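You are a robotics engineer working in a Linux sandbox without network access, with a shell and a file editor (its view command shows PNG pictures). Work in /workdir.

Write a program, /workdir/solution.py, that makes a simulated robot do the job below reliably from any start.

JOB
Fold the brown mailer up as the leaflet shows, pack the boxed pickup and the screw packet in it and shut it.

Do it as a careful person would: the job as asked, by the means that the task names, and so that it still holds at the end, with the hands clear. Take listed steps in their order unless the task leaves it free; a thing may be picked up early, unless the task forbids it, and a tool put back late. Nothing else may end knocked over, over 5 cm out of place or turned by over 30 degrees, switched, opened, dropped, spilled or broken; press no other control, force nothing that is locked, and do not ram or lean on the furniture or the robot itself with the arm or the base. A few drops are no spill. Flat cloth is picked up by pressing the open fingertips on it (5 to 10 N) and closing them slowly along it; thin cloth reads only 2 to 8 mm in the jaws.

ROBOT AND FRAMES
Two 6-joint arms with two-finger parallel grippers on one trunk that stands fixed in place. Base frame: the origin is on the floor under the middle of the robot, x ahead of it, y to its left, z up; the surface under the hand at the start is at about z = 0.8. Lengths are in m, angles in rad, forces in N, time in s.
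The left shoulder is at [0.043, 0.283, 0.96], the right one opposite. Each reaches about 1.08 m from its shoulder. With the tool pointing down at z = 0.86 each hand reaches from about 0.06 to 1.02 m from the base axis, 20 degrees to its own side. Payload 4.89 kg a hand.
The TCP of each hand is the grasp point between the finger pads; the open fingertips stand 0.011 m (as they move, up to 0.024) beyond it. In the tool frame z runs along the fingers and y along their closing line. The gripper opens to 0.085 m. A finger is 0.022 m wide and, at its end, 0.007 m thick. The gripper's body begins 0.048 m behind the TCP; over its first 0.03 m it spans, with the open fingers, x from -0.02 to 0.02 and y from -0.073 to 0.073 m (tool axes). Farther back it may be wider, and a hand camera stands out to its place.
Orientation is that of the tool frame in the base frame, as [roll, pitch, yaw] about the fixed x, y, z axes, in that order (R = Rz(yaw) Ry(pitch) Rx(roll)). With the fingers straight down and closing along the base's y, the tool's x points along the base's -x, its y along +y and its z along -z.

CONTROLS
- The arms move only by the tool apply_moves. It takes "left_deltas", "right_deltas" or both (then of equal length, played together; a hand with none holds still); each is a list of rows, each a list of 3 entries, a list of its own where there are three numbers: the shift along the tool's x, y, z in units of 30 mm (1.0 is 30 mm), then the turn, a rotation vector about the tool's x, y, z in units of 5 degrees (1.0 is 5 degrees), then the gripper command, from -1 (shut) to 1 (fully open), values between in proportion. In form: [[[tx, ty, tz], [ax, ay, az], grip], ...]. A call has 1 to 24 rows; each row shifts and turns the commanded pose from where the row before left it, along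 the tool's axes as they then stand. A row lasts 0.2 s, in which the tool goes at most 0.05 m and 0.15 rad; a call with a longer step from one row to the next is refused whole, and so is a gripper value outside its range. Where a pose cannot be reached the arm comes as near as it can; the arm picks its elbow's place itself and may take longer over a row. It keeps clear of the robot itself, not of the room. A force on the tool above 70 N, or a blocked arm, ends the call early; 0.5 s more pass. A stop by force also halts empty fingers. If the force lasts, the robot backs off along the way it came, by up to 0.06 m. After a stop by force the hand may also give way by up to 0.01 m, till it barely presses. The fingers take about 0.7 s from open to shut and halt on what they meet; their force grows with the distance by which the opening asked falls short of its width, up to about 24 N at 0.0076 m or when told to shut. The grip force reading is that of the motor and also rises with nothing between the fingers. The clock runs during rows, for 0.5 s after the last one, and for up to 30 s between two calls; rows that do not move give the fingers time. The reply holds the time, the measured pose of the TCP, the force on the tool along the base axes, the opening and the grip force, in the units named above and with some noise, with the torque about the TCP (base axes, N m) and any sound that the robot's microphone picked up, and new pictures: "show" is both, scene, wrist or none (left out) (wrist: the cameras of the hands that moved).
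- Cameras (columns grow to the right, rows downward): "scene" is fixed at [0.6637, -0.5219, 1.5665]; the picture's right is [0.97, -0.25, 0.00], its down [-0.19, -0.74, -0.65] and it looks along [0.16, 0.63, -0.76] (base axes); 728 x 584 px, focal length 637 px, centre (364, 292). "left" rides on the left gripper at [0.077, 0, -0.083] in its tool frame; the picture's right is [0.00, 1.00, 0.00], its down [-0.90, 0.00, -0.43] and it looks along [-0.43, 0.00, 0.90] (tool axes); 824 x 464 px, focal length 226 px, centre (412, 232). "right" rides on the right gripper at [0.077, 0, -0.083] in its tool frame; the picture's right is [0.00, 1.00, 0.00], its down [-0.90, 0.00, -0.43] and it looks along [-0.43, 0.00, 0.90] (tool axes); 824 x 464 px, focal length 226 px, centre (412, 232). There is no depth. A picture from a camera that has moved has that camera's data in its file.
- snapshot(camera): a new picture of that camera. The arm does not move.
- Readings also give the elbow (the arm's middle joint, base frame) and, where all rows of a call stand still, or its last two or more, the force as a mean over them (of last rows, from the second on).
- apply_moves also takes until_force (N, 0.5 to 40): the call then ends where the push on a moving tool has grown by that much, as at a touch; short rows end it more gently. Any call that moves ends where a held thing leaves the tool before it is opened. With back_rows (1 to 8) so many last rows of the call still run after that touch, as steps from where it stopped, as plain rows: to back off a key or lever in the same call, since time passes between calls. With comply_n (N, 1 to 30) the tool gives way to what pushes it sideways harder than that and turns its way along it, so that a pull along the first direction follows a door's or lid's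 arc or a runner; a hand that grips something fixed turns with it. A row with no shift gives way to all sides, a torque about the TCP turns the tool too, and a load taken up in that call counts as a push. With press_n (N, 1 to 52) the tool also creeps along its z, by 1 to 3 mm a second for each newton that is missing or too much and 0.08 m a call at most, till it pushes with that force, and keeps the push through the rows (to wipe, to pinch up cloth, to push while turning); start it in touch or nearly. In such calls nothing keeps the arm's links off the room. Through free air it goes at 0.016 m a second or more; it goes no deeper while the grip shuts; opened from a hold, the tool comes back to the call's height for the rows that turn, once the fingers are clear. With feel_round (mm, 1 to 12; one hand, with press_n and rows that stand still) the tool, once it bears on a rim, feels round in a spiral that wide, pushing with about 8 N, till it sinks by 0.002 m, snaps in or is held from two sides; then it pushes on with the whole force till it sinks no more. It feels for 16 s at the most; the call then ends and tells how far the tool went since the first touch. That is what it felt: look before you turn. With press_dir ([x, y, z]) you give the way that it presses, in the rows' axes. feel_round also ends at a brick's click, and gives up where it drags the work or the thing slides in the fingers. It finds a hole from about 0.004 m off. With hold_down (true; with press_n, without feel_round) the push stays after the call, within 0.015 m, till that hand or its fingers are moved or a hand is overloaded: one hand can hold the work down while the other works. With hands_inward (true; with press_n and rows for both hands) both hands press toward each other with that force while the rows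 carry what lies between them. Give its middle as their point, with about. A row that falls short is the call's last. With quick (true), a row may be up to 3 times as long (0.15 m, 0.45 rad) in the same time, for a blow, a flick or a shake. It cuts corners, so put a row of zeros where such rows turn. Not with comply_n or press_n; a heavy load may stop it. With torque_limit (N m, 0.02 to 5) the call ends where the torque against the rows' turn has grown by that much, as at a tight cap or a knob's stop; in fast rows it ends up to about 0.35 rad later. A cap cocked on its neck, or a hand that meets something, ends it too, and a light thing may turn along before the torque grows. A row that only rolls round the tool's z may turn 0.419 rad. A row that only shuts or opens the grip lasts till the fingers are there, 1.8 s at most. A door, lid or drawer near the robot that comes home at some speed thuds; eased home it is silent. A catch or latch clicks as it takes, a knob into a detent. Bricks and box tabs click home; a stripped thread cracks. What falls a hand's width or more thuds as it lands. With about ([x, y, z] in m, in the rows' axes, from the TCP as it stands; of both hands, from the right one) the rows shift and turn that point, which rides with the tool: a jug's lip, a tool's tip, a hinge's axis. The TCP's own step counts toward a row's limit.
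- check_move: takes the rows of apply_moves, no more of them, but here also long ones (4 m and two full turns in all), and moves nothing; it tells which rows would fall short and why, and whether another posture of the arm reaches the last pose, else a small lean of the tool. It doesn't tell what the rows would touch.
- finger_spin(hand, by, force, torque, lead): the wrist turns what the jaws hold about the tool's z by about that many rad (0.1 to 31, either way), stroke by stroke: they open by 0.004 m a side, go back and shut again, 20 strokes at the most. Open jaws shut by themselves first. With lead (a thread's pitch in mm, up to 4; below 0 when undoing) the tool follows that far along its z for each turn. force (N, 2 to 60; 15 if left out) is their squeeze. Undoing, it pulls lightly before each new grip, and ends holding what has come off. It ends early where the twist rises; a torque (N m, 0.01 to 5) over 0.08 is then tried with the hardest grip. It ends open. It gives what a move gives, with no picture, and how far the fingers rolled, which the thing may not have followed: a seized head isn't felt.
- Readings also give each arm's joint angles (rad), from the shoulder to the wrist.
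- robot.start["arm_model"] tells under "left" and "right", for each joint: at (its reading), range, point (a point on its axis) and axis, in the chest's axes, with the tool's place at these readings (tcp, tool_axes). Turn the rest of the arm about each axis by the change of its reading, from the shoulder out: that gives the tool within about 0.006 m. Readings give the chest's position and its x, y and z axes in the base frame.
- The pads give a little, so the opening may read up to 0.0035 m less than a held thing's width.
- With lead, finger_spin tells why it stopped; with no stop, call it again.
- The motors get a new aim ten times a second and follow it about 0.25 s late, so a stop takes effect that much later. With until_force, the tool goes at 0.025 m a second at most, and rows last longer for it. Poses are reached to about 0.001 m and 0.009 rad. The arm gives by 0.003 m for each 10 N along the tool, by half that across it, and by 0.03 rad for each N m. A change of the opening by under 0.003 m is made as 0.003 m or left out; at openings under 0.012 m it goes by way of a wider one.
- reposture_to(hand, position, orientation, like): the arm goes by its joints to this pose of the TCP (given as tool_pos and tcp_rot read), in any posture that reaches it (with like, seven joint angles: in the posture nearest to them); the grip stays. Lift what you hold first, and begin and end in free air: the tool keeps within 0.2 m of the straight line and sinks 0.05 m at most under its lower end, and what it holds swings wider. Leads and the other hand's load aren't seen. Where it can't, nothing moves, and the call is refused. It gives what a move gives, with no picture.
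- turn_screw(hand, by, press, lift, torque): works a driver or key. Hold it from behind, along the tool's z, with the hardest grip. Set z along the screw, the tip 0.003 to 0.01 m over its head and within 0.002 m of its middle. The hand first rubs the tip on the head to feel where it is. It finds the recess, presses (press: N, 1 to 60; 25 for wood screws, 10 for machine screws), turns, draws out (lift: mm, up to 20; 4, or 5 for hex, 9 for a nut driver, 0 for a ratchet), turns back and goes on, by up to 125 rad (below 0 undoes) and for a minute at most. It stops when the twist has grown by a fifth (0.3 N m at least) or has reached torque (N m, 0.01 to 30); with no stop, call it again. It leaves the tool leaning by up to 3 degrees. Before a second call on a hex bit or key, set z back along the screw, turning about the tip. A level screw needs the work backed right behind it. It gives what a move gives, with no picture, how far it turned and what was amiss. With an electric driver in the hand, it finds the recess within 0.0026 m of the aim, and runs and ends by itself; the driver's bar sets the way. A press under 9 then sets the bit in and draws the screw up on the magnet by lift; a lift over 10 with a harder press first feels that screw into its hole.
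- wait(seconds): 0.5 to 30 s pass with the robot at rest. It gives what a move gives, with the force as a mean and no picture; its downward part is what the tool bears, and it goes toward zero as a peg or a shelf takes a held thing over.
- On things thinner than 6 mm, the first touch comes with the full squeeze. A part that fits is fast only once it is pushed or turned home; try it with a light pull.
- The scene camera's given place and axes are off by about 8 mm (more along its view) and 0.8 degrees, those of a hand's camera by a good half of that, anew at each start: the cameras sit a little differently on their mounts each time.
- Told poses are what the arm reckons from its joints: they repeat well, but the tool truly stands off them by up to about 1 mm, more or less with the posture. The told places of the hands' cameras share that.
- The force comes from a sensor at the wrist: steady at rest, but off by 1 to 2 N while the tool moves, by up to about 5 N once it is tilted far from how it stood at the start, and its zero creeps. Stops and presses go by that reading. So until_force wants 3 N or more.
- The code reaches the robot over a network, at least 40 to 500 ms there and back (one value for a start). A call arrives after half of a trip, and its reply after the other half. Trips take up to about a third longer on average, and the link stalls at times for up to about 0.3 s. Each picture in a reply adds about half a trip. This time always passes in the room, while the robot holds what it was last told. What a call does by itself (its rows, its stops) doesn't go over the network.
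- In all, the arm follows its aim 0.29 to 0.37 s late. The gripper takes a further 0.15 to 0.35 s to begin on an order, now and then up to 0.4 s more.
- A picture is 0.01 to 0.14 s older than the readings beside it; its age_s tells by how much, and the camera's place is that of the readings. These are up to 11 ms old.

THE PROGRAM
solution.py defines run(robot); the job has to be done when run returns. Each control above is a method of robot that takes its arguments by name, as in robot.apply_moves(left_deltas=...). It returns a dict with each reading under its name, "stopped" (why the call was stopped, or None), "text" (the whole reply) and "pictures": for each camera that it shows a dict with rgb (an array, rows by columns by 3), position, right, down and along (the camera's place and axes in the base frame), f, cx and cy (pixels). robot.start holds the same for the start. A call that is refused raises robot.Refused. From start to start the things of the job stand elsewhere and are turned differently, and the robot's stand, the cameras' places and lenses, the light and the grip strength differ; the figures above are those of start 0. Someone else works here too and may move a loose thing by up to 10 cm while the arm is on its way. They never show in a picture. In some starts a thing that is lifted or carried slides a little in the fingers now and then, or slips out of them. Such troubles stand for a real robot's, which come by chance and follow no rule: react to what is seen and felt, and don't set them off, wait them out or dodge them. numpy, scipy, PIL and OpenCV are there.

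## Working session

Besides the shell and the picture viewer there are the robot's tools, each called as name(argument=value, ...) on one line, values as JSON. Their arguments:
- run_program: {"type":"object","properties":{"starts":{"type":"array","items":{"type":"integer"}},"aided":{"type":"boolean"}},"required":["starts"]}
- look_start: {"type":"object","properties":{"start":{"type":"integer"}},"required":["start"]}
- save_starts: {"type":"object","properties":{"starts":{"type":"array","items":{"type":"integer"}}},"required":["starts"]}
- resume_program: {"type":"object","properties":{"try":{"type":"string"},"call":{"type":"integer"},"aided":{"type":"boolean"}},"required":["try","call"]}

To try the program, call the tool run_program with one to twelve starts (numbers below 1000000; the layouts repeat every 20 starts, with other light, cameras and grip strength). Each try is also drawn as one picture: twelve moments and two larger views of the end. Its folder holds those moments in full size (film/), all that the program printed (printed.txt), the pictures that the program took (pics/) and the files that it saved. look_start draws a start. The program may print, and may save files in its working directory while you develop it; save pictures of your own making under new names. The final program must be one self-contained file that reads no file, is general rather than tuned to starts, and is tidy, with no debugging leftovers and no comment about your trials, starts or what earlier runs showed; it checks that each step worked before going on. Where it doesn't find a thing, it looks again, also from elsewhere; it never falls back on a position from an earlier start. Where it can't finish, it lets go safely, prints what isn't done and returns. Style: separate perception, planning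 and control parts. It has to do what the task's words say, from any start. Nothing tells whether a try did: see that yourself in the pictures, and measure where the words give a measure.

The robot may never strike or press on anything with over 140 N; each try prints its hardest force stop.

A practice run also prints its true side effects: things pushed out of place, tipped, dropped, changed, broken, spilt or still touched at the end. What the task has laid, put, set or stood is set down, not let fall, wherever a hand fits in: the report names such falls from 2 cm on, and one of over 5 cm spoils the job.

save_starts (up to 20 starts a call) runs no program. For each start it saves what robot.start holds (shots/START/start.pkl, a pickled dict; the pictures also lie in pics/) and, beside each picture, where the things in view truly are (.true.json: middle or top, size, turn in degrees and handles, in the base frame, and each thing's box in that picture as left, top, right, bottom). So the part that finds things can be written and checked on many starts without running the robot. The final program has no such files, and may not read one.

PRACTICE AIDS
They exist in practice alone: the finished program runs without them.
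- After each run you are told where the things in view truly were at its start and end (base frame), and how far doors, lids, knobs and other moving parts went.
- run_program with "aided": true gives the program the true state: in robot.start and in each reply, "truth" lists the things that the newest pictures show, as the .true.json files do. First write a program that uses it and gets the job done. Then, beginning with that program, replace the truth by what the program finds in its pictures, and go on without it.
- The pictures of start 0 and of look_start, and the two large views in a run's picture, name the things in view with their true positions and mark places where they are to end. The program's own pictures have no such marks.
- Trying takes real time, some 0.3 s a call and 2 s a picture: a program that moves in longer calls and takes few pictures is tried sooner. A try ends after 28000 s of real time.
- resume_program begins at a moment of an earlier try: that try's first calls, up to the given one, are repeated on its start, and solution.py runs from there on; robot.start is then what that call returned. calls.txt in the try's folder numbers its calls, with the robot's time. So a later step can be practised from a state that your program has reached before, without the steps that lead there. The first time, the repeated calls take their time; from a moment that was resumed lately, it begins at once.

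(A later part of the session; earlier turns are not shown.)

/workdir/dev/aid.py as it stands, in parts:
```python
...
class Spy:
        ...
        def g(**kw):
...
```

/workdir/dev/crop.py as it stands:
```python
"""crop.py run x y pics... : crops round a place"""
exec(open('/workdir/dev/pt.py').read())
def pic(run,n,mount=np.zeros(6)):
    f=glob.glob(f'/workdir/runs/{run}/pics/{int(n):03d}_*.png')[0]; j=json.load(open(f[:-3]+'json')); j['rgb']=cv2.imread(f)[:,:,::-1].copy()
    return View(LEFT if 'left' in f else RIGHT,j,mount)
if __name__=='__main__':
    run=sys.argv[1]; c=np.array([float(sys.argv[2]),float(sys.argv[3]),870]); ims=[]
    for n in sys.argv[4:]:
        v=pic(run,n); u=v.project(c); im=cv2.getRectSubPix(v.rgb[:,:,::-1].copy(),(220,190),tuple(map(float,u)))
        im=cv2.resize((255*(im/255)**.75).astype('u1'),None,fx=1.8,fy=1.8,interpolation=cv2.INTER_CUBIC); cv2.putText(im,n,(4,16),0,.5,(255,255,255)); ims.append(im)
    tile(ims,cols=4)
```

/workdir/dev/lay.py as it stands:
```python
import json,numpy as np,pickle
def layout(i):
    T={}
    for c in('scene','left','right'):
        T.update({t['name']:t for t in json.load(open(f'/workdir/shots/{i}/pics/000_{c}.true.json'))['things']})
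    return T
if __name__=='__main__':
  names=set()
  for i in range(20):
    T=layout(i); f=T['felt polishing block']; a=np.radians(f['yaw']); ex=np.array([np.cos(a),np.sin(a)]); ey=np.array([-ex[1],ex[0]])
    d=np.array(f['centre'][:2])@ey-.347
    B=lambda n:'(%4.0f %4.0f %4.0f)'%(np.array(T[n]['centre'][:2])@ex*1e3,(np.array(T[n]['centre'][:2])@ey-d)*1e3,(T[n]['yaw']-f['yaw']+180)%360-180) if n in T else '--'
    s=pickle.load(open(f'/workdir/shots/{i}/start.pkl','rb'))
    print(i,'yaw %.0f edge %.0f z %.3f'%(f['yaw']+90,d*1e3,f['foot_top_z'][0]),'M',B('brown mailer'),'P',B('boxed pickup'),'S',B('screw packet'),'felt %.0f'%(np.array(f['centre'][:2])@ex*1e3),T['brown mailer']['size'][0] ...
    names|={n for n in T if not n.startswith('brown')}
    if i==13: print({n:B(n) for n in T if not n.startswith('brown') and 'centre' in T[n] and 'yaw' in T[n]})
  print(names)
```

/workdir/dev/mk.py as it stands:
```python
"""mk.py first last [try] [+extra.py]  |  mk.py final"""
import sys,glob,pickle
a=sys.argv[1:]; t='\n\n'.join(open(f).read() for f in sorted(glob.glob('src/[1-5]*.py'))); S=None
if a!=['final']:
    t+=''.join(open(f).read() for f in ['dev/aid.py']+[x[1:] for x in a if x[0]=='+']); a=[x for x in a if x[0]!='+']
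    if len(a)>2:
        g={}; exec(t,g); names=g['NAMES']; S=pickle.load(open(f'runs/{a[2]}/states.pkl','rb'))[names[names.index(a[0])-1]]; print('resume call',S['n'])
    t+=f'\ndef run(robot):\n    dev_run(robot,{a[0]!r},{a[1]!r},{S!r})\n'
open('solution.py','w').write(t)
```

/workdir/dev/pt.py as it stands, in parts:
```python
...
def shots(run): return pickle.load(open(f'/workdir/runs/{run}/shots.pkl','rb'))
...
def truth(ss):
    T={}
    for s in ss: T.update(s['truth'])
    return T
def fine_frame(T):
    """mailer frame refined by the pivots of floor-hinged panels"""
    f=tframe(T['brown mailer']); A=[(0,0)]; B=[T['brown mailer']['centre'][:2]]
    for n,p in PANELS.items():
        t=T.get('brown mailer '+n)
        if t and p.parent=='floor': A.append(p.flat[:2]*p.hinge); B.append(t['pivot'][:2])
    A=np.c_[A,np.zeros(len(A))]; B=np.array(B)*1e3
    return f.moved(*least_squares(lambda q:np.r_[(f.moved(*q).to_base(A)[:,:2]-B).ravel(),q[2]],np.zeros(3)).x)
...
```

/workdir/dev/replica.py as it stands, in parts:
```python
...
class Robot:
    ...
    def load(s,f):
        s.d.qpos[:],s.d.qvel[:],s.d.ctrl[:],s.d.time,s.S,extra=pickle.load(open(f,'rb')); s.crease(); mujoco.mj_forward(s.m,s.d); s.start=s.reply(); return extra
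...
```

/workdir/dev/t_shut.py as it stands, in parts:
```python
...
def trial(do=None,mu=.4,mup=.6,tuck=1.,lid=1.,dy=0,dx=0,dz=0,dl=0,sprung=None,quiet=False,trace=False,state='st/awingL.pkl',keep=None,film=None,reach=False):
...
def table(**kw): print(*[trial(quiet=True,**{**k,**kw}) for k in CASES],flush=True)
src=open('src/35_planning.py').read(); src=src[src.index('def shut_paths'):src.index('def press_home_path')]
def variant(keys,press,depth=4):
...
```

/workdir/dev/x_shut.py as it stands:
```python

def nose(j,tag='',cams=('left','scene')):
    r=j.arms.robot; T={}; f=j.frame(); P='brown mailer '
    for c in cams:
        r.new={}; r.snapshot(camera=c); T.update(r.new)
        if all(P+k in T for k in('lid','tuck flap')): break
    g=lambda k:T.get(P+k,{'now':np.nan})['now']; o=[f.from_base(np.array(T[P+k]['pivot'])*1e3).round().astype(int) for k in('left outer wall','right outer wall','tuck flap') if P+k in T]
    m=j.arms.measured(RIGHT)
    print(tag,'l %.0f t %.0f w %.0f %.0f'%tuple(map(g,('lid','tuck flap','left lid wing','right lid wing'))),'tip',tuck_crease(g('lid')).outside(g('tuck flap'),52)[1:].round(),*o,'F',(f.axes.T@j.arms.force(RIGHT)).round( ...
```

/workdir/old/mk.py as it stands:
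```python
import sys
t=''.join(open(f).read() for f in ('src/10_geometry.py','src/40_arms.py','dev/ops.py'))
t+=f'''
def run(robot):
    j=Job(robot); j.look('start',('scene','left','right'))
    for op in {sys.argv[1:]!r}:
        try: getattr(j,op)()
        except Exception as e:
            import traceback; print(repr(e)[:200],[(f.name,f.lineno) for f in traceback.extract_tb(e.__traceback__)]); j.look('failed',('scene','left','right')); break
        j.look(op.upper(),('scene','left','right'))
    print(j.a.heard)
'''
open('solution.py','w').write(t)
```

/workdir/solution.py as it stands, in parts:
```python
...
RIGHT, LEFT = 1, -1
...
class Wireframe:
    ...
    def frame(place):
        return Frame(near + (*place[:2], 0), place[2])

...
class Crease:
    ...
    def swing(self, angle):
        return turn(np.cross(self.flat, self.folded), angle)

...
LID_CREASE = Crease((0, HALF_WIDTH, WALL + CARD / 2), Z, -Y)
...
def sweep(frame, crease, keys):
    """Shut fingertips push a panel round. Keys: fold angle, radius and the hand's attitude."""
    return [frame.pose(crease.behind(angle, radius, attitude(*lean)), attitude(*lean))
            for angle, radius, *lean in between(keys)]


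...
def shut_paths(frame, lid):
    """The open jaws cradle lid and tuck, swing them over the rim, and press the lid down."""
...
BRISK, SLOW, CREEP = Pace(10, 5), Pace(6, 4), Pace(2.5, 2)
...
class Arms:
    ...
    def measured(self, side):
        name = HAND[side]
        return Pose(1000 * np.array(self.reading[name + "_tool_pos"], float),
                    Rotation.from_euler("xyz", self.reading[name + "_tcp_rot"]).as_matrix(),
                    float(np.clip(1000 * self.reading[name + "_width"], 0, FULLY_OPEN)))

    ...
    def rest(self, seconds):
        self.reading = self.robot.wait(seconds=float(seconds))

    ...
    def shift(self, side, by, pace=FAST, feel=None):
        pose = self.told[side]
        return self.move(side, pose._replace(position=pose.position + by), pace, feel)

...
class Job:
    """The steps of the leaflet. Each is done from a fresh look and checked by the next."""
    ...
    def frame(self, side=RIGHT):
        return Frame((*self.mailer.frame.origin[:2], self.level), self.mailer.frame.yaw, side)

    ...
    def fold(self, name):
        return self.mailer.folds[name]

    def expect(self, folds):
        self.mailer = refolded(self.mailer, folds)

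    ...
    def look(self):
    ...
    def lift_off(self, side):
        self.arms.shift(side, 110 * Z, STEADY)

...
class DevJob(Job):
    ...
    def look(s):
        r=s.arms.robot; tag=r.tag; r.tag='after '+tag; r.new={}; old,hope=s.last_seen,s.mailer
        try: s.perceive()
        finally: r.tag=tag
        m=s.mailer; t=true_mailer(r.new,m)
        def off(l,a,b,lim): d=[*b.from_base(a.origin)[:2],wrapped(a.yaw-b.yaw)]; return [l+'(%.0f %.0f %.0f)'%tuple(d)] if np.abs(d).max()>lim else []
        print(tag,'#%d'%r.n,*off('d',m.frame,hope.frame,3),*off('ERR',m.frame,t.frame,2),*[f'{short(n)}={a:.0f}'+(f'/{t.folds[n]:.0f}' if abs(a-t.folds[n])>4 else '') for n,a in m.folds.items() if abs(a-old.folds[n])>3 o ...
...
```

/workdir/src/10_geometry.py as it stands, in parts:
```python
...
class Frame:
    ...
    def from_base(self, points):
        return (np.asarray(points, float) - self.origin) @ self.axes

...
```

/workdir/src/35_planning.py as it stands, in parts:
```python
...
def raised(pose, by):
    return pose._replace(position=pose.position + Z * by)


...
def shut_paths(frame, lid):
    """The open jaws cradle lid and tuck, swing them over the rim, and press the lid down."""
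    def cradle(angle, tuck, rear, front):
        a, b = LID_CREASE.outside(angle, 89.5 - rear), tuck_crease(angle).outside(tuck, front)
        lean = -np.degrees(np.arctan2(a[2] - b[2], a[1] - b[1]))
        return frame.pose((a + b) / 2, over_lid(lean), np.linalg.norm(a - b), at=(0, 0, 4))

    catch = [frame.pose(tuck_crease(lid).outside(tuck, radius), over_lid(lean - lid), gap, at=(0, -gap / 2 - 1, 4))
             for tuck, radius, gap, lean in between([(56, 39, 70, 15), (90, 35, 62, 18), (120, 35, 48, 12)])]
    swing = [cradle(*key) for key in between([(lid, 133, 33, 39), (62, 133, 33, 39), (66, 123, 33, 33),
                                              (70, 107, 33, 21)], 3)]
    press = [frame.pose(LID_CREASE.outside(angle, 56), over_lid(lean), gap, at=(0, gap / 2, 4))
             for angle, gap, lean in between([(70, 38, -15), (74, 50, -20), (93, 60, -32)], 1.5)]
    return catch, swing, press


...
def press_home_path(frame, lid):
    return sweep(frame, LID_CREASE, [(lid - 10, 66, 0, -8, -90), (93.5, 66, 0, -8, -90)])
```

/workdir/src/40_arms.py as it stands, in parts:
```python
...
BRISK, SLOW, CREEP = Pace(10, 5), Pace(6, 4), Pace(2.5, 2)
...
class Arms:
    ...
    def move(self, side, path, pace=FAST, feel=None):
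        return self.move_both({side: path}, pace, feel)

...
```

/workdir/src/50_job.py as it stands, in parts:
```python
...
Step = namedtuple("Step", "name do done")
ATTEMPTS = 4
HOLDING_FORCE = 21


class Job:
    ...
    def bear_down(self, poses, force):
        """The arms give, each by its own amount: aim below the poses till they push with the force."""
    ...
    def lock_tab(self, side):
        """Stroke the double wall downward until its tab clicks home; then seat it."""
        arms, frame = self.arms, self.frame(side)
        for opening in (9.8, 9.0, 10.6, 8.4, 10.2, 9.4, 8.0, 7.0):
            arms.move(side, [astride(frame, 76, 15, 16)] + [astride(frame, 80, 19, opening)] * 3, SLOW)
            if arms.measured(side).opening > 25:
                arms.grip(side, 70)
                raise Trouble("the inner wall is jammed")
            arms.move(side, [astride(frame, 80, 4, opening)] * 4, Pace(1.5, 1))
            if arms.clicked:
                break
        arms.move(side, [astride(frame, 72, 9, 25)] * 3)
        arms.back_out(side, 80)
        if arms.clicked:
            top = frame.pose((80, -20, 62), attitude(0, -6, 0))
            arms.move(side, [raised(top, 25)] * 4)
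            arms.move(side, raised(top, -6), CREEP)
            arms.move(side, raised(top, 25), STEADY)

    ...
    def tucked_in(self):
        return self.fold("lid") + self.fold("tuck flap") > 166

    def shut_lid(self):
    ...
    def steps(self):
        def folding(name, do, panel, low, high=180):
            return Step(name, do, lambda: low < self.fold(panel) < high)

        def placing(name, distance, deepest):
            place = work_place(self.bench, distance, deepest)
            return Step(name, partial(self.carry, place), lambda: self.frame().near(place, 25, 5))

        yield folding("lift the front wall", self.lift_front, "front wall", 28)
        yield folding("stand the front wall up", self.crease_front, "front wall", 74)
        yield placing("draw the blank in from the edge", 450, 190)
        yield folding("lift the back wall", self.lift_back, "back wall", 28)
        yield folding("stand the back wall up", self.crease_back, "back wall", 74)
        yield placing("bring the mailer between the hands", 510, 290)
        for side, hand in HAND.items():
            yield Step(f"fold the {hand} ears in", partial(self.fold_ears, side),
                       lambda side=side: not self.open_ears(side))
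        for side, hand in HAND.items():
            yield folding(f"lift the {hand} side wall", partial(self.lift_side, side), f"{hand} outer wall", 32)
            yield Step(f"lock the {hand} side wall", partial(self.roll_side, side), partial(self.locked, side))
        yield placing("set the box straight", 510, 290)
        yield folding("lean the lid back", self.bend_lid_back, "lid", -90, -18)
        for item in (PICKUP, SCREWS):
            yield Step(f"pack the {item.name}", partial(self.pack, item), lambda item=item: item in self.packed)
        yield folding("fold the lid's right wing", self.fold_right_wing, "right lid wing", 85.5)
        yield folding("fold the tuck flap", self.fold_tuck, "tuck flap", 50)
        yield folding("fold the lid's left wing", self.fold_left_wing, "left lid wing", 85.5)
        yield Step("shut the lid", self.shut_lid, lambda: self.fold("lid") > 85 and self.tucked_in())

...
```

resume_program(try="053_start25", call=482, aided=true)

```text
start 25: the program ran to its end; ended at 1166 s after 11 calls; force stops 0; side effects: order box lid is still touched; order box flap is still touched; picture: runs/057_start25/film.png
truly, at the start (base frame, m): brown mailer middle [0.768, -0.108, 0.801], turned 79.0 degrees; boxed pickup middle [0.915, 0.114, 0.809], turned -78.0 degrees; brown mailer inside top [0.764, -0.107, 0.803], turned 79.0 degrees; screw packet middle [0.909, -0.337, 0.808], turned -118.0 degrees; brown mailer left inner wall middle [0.733, -0.287, 0.801], turned to -0.0 degrees (shut 90.0, open 0.0); brown mailer left wall top middle [0.739, -0.256, 0.801], turned to -0.0 degrees (shut 90.0, open 0.0); brown mailer left back ear middle [0.675, -0.196, 0.801], turned to 0.0 degrees (shut 90.0,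 open 0.0); brown mailer left lid wing middle [0.602, -0.175, 0.801], turned to 0.0 degrees (shut 90.0, open 0.0); brown mailer left outer wall middle [0.746, -0.223, 0.801], turned to -0.0 degrees (shut 90.0, open 0.0); brown mailer right lid wing middle [0.64, 0.018, 0.801], turned to 0.0 degrees (shut 90.0, open 0.0); brown mailer left front ear middle [0.821, -0.225, 0.801], turned to -0.0 degrees (shut 90.0, open 0.0); brown mailer back wall middle [0.693, -0.093, 0.801], turned to -0.0 degrees (shut 90.0, open 0.0); brown mailer lid middle [0.62, -0.079, 0.801], turned to -0.0 degrees (shut 90.0, open 0.0); brown mailer tuck flap middle [0.551, -0.065, 0.801], turned to -0.0 degrees (shut 90.0, open 0.0); brown mailer right back ear middle [0.715, 0.01, 0.801], turned to 0.0 degrees (shut 90.0, open 0.0); felt polishing block middle [0.713, -0.598, 0.818], turned -92.0 degrees
truly, at the end (base frame, m): brown mailer middle [0.5, -0.006, 0.801], turned -90.0 degrees; brown mailer tuck flap middle [0.465, -0.006, 0.874], turned to 117.4 degrees (shut 90.0, open 0.0); brown mailer lid middle [0.504, -0.006, 0.88], turned to 62.4 degrees (shut 90.0, open 0.0); brown mailer front wall middle [0.453, -0.006, 0.831], turned to 89.5 degrees (shut 90.0, open 0.0); brown mailer right lid wing middle [0.495, -0.084, 0.861], turned to 88.7 degrees (shut 90.0, open 0.0); brown mailer right wall top middle [0.5, -0.091, 0.861], turned to 90.4 degrees (shut 90.0, open 0.0); brown mailer left lid wing middle [0.496, 0.071, 0.861], turned to 89.7 degrees (shut 90.0, open 0.0); brown mailer back wall middle [0.545, -0.006, 0.831], turned to 91.3 degrees (shut 90.0, open 0.0); brown mailer right inner wall middle [0.5, -0.088, 0.832], turned to 88.9 degrees (shut 90.0, open 0.0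); brown mailer right front ear middle [0.473, -0.091, 0.83], turned to 89.4 degrees (shut 90.0, open 0.0); brown mailer left wall top middle [0.5, 0.079, 0.861], turned to 89.4 degrees (shut 90.0, open 0.0); brown mailer right outer wall middle [0.5, -0.095, 0.831], turned to 89.5 degrees (shut 90.0, open 0.0); brown mailer left inner wall middle [0.5, 0.075, 0.832], turned to 89.9 degrees (shut 90.0, open 0.0); brown mailer left front ear middle [0.473, 0.079, 0.83], turned to 89.4 degrees (shut 90.0, open 0.0); brown mailer left outer wall middle [0.5, 0.082, 0.831], turned to 89.5 degrees (shut 90.0, open 0.0); strings drawer middle [0.588, 0.236, 0.671], slid to 0.0 (shut 0.0, open 0.336)
truly, parts that move: brown mailer left inner wall turns from 90 (shut) to 0 (open) degrees: -0 at the start, -0 to 89.9 on the way, 89.9 at the end; brown mailer left wall top turns from 90 (shut) to 0 (open) degrees: -0 at the start, -0 to 89.4 on the way, 89.4 at the end; brown mailer left back ear turns from 90 (shut) to 0 (open) degrees: 0 at the start, 0 to 89.4 on the way, 89.4 at the end; brown mailer left lid wing turns from 90 (shut) to 0 (open) degrees: 0 at the start, 0 to 89.8 on the way, 89.7 at the end; brown mailer left outer wall turns from 90 (shut) to 0 (open) degrees: -0 at the start, -0 to 89.5 on the way, 89.5 at the end; brown mailer right lid wing turns from 90 (shut) to 0 (open) degrees: 0 at the start, 0 to 88.8 on the way, 88.7 at the end; brown mailer left front ear turns from 90 (shut) to 0 (open) degrees: -0 at the start, -0 to 89.4 on the way, 89.4 at the end; brown mailer back wall turns from 90 (shut) to 0 (open) degrees: -0 at the start, -0 to 91.3 on the way, 91.3 at the end
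off [ 0.22102577  0.39688448 -0.1051254 ] [ 0.17188604 -0.0092578   0.36135522]
s l -21 t 130 w 90 89 tip [ 29. 128.] [87  1  1] [ -1  79 144] F [-2 -1  2] w 33/32
25 l -5 t 134 w 90 89 tip [ 13. 119.] [88 -4  1] [  0  48 150] F [1 0 2] w 33/32
33 l 19 t 135 w 90 89 tip [-6. 99.] [87 -5  1] [ -1  10 145] F [1 0 2] w 33/32
41 l 42 t 137 w 90 89 tip [-16.  75.] [88 -5  1] [ -1 -21 125] F [-2 -1  3] w 33/32
49 l 60 t 131 w 90 89 tip [-23.  53.] [88 -6  1] [  0 -39 103] F [-1  0  2] w 34/34
57 l 62 t 117 w 90 89 tip [-34.  50.] [89 -5  1] [  0 -40 100] F [-1  0  3] w 38/36
FAILED shut ValueError() [('carry_out', 1441), ('_shut', 1532)] []
```

```bash
cd /workdir && cat > /tmp/v.py <<'EOF'
exec(open('dev/t_shut.py').read())
def setv(keys,pk):
    global shut_paths
    t=src.replace('''[(lid, 133, 33, 39), (62, 133, 33, 39), (66, 123, 33, 33),
                                              (70, 107, 33, 21)]''',keys).replace('[(70, 38, -15), (74, 50, -20), (93, 60, -32)]',pk); exec(t,globals())
CASES=(dict(mup=.9),dict(mu=.2,mup=.9),dict(mup=.4),dict(mu=.25,mup=.25),dict(tuck=.6,lid=1.3,mu=.25,mup=.5),dict(dy=3,dz=3,mup=.5,mu=.25,tuck=.7),dict(dy=-3,dz=-3,mup=1.),dict(dy=-3,dz=3,mup=1.),dict(dy=3,dz=-3,mup=.5,mu=.25,tuck=.7))
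K0='[(lid, 133, 33, 39), (62, 133, 33, 39), (66, 123, 33, 33),(70, 107, 33, 21)]'
K1='[(lid, 133, 30, 39), (62, 133, 30, 39), (66, 123, 32, 33),(70, 107, 33, 21)]'
K2='[(lid, 133, 28, 39), (max(lid,45), 133, 28, 39), (62, 133, 31, 39), (66, 123, 33, 33),(70, 107, 33, 21)]'
P0='[(70, 38, -15), (74, 50, -20), (93, 60, -32)]'
P1='[(70, 38, -15), (73, 52, -16), (77, 72, -18), (94, 78, -28)]'
for a in sys.argv[1:]:
    setv(*[globals()[n] for n in a.split(',')]); print(a,end=' '); table()
EOF
time (python3 /tmp/v.py K0,P0 K0,P1 > /tmp/a.txt 2>&1 & python3 /tmp/v.py K1,P1 K2,P1 > /tmp/b.txt 2>&1; wait); cat /tmp/a.txt /tmp/b.txt
```

```text
K0,P0 24(-1..1) 31(-16..0) 24(-0..1) 101(-4432..0 F4 l-26) 100(-73..0 F27 l-2) 100(-71..0 F25 l-4) 26(-5..0) 21(-3..0) 100(-71..0 F35 l2)
K0,P1 24(-1..1) 31(-16..0) 24(-0..1) 101(-5168..0 F4 l-26) 100(-73..0 F27 l1) 100(-64..0 F24 l0) 26(-5..0) 21(-3..0) 100(-71..0 F35 l1)
K1,P1 24(-0..2) 26(-5..1) 24(-0..4) 101(-5501..0 F5 l-26) 100(-72..0 F26 l3) 100(-65..0 F24 l3) 25(-3..0 F16 l94) 21(-2..1) 100(-66..0 F36 l6)
K2,P1 22(-0..4) 25(-7..3) 22(-0..6) 101(-5200..0 F2 l-26) 100(-124..0 F40 l-29) 100(-56..0 F23 l19) 24(-1..0 F14 l94) 19(-1..3) 100(-67..0 F35 l6)
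real	0m57.557s
user	1m53.850s
sys	0m0.098s
```

```bash
cd /workdir && cat dev/strokes.py | cut -c1-250; python3 - <<'EOF'
exec(open('dev/pt.py').read())
for run in sorted(glob.glob('runs/05[12]_*')+glob.glob('runs/047_*')):
    run=run[5:]
    try: L=pickle.load(open(f'runs/{run}/log.pkl','rb'))
    except: continue
    S=shots(run); out=[]
    for tag,h in (('sideR','right'),('sideL','left')):
        l=[o for n,t,o in L if t==tag and o[h+'_width']<.004 and .86<o[h+'_tool_pos'][2]<.895]
        T=truth([s for s in S if s['tag']=='after '+tag]); E=truth(S)
        if l:
            o=l[-1]; g=lambda T,n:T.get(f'brown mailer {h} {n}',{'now':np.nan})['now']
            f=fine_frame(T) if 'brown mailer' in T else None
            out+=[h[0],'x%.1f'%(abs(f.from_base(np.array(o[h+'_tool_pos'])*1e3)[0]) if f else 0),'z%.1f F%.0f'%(o[h+'_tool_pos'][2]*1e3-824.2,o[h+'_force'][2]),'top %.0f>%.0f |'%(g(T,'wall top'),g(E,'wall top'))]
    print(run,*out)
EOF
```

```text
exec(open('dev/pt.py').read())
for f in sorted(glob.glob('runs/'+sys.argv[1]+'*/log.pkl')):
    L=pickle.load(open(f,'rb')); o=[]
    for tag,h in(('sideR','right'),('sideL','left')):
        v=[x for n,t,x in L if t==tag and .005<x[h+'_width']<.02 and not x['stopped']]
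        o.append('| '+' '.join('%.1f/%.0f/%.0f'%(x[h+'_width']*1e3,x[h+'_finger_force'],x[h+'_force'][2]) for x in v[1::2]))
    print(f[5:16],*o)
047_start12 r x80.3 z62.0 F8 top 85>85 | l x78.2 z61.4 F12 top 90>90 |
047_start15 r x80.4 z62.5 F4 top 80>80 | l x79.3 z61.6 F13 top 90>90 |
047_start5 r x77.6 z61.6 F12 top 88>88 | l x79.0 z61.5 F14 top 90>89 |
047_start8 r x79.0 z61.3 F12 top 89>89 | l x78.5 z61.2 F13 top 90>90 |
051_start0 r x75.1 z61.3 F11 top 89>89 | l x79.1 z60.8 F13 top 89>89 |
051_start10 r x78.7 z61.4 F13 top 88>88 | l x79.7 z61.6 F13 top 91>91 |
051_start11 r x76.9 z61.3 F15 top 90>90 | l x79.2 z61.8 F10 top 88>88 |
051_start16 r x78.7 z61.3 F14 top 89>89 | l x80.0 z61.3 F14 top 91>91 |
051_start18 r x81.6 z61.4 F12 top 89>89 | l x77.9 z61.3 F12 top 90>90 |
051_start2 r x79.7 z61.2 F13 top 90>90 | l x79.7 z61.3 F13 top 90>90 |
051_start4 r x80.3 z61.5 F11 top 88>88 | l x79.7 z61.6 F11 top 87>87 |
051_start6 r x79.5 z60.9 F13 top 90>90 | l x80.0 z61.2 F12 top 90>90 |
052_start1 r x78.9 z61.4 F12 top 89>89 | l x78.8 z61.2 F12 top 90>90 |
052_start13
052_start14 r x78.8 z61.7 F14 top 90>90 | l x79.8 z61.2 F14 top 92>92 |
052_start19 r x78.7 z61.3 F13 top 89>89 | l x79.3 z61.4 F12 top 89>89 |
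052_start3 r x79.8 z61.4 F14 top 89>89 | l x79.2 z61.2 F13 top 92>92 |
052_start4 r x79.3 z61.4 F12 top 87>87 | l x78.5 z61.1 F14 top 90>90 |
052_start9 r x79.4 z60.8 F13 top 89>89 | l x80.0 z61.2 F14 top 91>91 |
```

```bash
cd /workdir && python3 - <<'EOF'
p='src/35_planning.py'; t=open(p).read()
t=t.replace("[(lid, 133, 33, 39), (62, 133, 33, 39), (66, 123, 33, 33),","[(lid, 133, 30, 39), (62, 133, 30, 39), (66, 123, 32, 33),")
t=t.replace("[(70, 38, -15), (74, 50, -20), (93, 60, -32)]","[(70, 38, -15), (74, 78, -15), (93, 78, -26)]")
open(p,'w').write(t)
p='src/50_job.py'; t=open(p).read()
t=t.replace("            arms.move(side, raised(top, -6), CREEP)\n","            self.bear_down({side: top}, SEATING_FORCE)\n")
t=t.replace("HOLDING_FORCE = 21\n","HOLDING_FORCE, SEATING_FORCE = 21, 13\n")
open(p,'w').write(t)
EOF
cat > /tmp/v.py <<'EOF'
exec(open('dev/t_shut.py').read())
CASES=(dict(mup=.9),dict(mu=.2,mup=.9),dict(mup=.4),dict(tuck=.7,lid=1.2,mu=.3,mup=1.),dict(dy=3,dz=3,mup=1.,mu=.25),dict(dy=-3,dz=-3,mup=1.),dict(dy=-3,dz=3,mup=1.),dict(dy=3,dz=-3,mup=1.,mu=.25),dict(mup=1.,dl=5),dict(mup=1.,dl=-5),dict(mup=1.3),dict(mup=.9,sprung=(20,75)))
if sys.argv[1]=='old': exec(src.replace('133, 30','133, 33').replace('123, 32','123, 33').replace("(74, 78, -15), (93, 78, -26)","(74, 50, -20), (93, 60, -32)"))
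else: trial(reach=True,mup=.9)
print(sys.argv[1],end=' '); table()
EOF
python3 /tmp/v.py old > /tmp/a.txt 2>&1 & python3 /tmp/v.py new > /tmp/b.txt 2>&1; wait; cat /tmp/a.txt /tmp/b.txt | cut -c1-600
```

```text
old 24(-1..1) 31(-16..0) 24(-0..1) 100(-74..0 F27 l1) 25(-6..3) 26(-5..0) 21(-3..0) 27(-1..1) 25(-3..0) 23(-0..1) 26(-4..0) 24(-1..0)
mu 0.4 pad 0.9 tuck 1.0 lid 1.0 d 0 0 0: margin 24  box y -0..2 yaw 0 Fmax 5 end l 94 t 86 
(np.float64(0.0968324952924762), 'r', 66, 'cam-fore') (np.float64(0.11907226715285751), 48, ('knuckle', 'cam')) R+pad~lid 10; R-pad~tuck flap 6
new 24(-0..2) 26(-5..1) 24(-0..4) 100(-44..0 F22 l19) 24(-3..6) 25(-3..0 F16 l94) 21(-2..1) 27(-0..3) 24(-2..1) 23(-0..3) 24(-3..1) 24(-1..0)
```

```bash
cd /workdir && cat > dev/x_trace.py <<'EOF'

def _shut(j):
    a=j.arms; catch,swing,press=shut_paths(j.frame(RIGHT),j.fold('lid')); m=a.measured(RIGHT)
    a.told[RIGHT]=swing[-1]._replace(position=m.position-Z)
    a.move(RIGHT,press,CREEP,feel=18); nose(j,'p')
    a.shift(RIGHT,40*Z,SLOW); nose(j,'up'); j.expect({"lid": 87, "tuck flap": 92}); j.look()
    for end in (93.5,96):
        path=sweep(j.frame(), LID_CREASE, [(j.fold('lid') - 10, 66, 0, -8, -90), (end, 66, 0, -8, -90)])
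        a.move(RIGHT,raised(path[0],40)); a.move(RIGHT,path,CREEP,feel=25); nose(j,end); j.lift_off(RIGHT); nose(j,'off')
        for k in range(2): a.rest(30); nose(j,'rest')
    raise ValueError
Job.shut_lid=_shut
EOF
python3 dev/mk.py shut shut 053_start25 +dev/x_shut.py +dev/x_trace.py; sed -i "s/'l %.0f t/'l %.1f t/" solution.py dev/x_shut.py
```

```text
resume call 479
```

resume_program(try="053_start25", call=484, aided=true)

```text
start 25: the program ran to its end; ended at 1331 s after 31 calls; force stops 0; side effects: none; picture: runs/058_start25/film.png
truly, at the start (base frame, m): brown mailer middle [0.768, -0.108, 0.801], turned 79.0 degrees; boxed pickup middle [0.915, 0.114, 0.809], turned -78.0 degrees; brown mailer inside top [0.764, -0.107, 0.803], turned 79.0 degrees; screw packet middle [0.909, -0.337, 0.808], turned -118.0 degrees; brown mailer left inner wall middle [0.733, -0.287, 0.801], turned to -0.0 degrees (shut 90.0, open 0.0); brown mailer left wall top middle [0.739, -0.256, 0.801], turned to -0.0 degrees (shut 90.0, open 0.0); brown mailer left back ear middle [0.675, -0.196, 0.801], turned to 0.0 degrees (shut 90.0, open 0.0); brown mailer left lid wing middle [0.602, -0.175, 0.801], turned to 0.0 degrees (shut 90.0, open 0.0); brown mailer left outer wall middle [0.746, -0.223, 0.801], turned to -0.0 degrees (shut 90.0, open 0.0); brown mailer right lid wing middle [0.64, 0.018, 0.801], turned to 0.0 degrees (shut 90.0, open 0.0); brown mailer left front ear middle [0.821, -0.225, 0.801], turned to -0.0 degrees (shut 90.0, open 0.0); brown mailer back wall middle [0.693, -0.093, 0.801], turned to -0.0 degrees (shut 90.0, open 0.0); brown mailer lid middle [0.62, -0.079, 0.801], turned to -0.0 degrees (shut 90.0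, open 0.0); brown mailer tuck flap middle [0.551, -0.065, 0.801], turned to -0.0 degrees (shut 90.0, open 0.0); brown mailer right back ear middle [0.715, 0.01, 0.801], turned to 0.0 degrees (shut 90.0, open 0.0); felt polishing block middle [0.713, -0.598, 0.818], turned -92.0 degrees
truly, at the end (base frame, m): brown mailer lid middle [0.488, -0.006, 0.858], turned to 91.3 degrees (shut 90.0, open 0.0); brown mailer left wall top middle [0.487, 0.079, 0.861], turned to 89.4 degrees (shut 90.0, open 0.0); brown mailer right wall top middle [0.489, -0.091, 0.861], turned to 90.4 degrees (shut 90.0, open 0.0); brown mailer tuck flap middle [0.444, -0.006, 0.83], turned to 88.3 degrees (shut 90.0, open 0.0); brown mailer front wall middle [0.441, -0.006, 0.831], turned to 89.1 degrees (shut 90.0, open 0.0); brown mailer left lid wing middle [0.488, 0.071, 0.837], turned to 89.7 degrees (shut 90.0, open 0.0); brown mailer right lid wing middle [0.491, -0.083, 0.837], turned to 89.0 degrees (shut 90.0, open 0.0); brown mailer back wall middle [0.534, -0.005, 0.831], turned to 91.3 degrees (shut 90.0, open 0.0); brown mailer left inner wall middle [0.487, 0.076, 0.832], turned to 89.9 degrees (shut 90.0, open 0.0); brown mailer right inner wall middle [0.489, -0.087, 0.832], turned to 88.9 degrees (shut 90.0, open 0.0); brown mailer left outer wall middle [0.487, 0.083, 0.831], turned to 89.5 degrees (shut 90.0, open 0.0); brown mailer right outer wall middle [0.489, -0.094, 0.831], turned to 89.5 degrees (shut 90.0, open 0.0); strings drawer middle [0.588, 0.236, 0.671], slid to 0.0 (shut 0.0, open 0.336); nine-volt battery middle [0.716, 0.555, 0.812], turned -92.0 degrees
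truly, parts that move: brown mailer left inner wall turns from 90 (shut) to 0 (open) degrees: -0 at the start, -0 to 89.9 on the way, 89.9 at the end; brown mailer left wall top turns from 90 (shut) to 0 (open) degrees: -0 at the start, -0 to 89.4 on the way, 89.4 at the end; brown mailer left back ear turns from 90 (shut) to 0 (open) degrees: 0 at the start, 0 to 0 on the way, 0 at the end; brown mailer left lid wing turns from 90 (shut) to 0 (open) degrees: 0 at the start, 0 to 89.7 on the way, 89.7 at the end; brown mailer left outer wall turns from 90 (shut) to 0 (open) degrees: -0 at the start, -0 to 89.5 on the way, 89.5 at the end; brown mailer right lid wing turns from 90 (shut) to 0 (open) degrees: 0 at the start, 0 to 89 on the way, 89 at the end; brown mailer left front ear turns from 90 (shut) to 0 (open) degrees: -0 at the start, -0 to 89.4 on the way, 89.4 at the end; brown mailer back wall turns from 90 (shut) to 0 (open) degrees: -0 at the start, -0 to 91.3 on the way, 91.3 at the end
p l 88.5 t 91 w 90 89 tip [-45.  11.] [ 88 -16   1] [  0 -60  61] F [-1  0  4] w 79/78
up l 88.5 t 91 w 90 89 tip [-45.  11.] [ 88 -16   1] [  0 -60  61] F [ 0 -1 -2] w 79/78
shut #490 d(0 -17 0) l=88 tf=88; 93.5 l 91.5 t 88 w 90 89 tip [-45.   6.] [-88   1   1] [88  0  1] [ -1 -43  56] F [ 0 -1  4] w 0/0
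off l 91.3 t 88 w 90 89 tip [-45.   6.] [-88   1   1] [88  0  1] [ -1 -43  57] F [0 0 0] w 0/0
rest l 91.3 t 88 w 90 89 tip [-45.   6.] [-88   1   1] [88  0  1] [ -1 -43  57] F [ 0 -1  0] w 0/0
rest l 91.3 t 88 w 90 89 tip [-45.   6.] [-88   1   1] [88  0  1] [ -1 -43  57] F [ 0 -1  0] w 0/0
96 l 91.5 t 88 w 90 89 tip [-45.   6.] [-88   1   1] [88  0  1] [ -1 -43  56] F [ 1 -2 11] w 0/0
off l 91.3 t 88 w 90 89 tip [-45.   6.] [-88   1   1] [88  0  1] [ -1 -43  57] F [0 0 0] w 0/0
rest l 91.3 t 88 w 90 89 tip [-45.   6.] [-88   1   1] [88  0  1] [ -1 -43  57] F [0 0 0] w 0/0
rest l 91.3 t 88 w 90 89 tip [-45.   6.] [-88   1   1] [88  0  1] [ -1 -43  57] F [0 0 0] w 0/0
FAILED shut ValueError() [('carry_out', 1441), ('_shut', 1535)] []
```

```bash
cd /workdir && python3 - <<'EOF'
p='src/35_planning.py'; t=open(p).read()
t=t.replace("(93.5, 66, 0, -8, -90)","(95, 66, 0, -8, -90)")
open(p,'w').write(t)
p='src/50_job.py'; t=open(p).read()
t=t.replace('''        return self.fold("lid") + self.fold("tuck flap") > 166
''','''        """Unless the tuck flap is inside the front wall, the lid springs halfway up."""
        return self.fold("lid") > 66 or self.fold("lid") + self.fold("tuck flap") > 166
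''')
t=t.replace('''Step("shut the lid", self.shut_lid, lambda: self.fold("lid") > 85 and self.tucked_in())''','''folding("shut the lid", self.shut_lid, "lid", 85)''')
open(p,'w').write(t)
EOF
python3 dev/mk.py final && python3 -c "exec(open('/workdir/solution.py').read())" && cp solution.py old/final_v2.py
```

```text
(no output)
```

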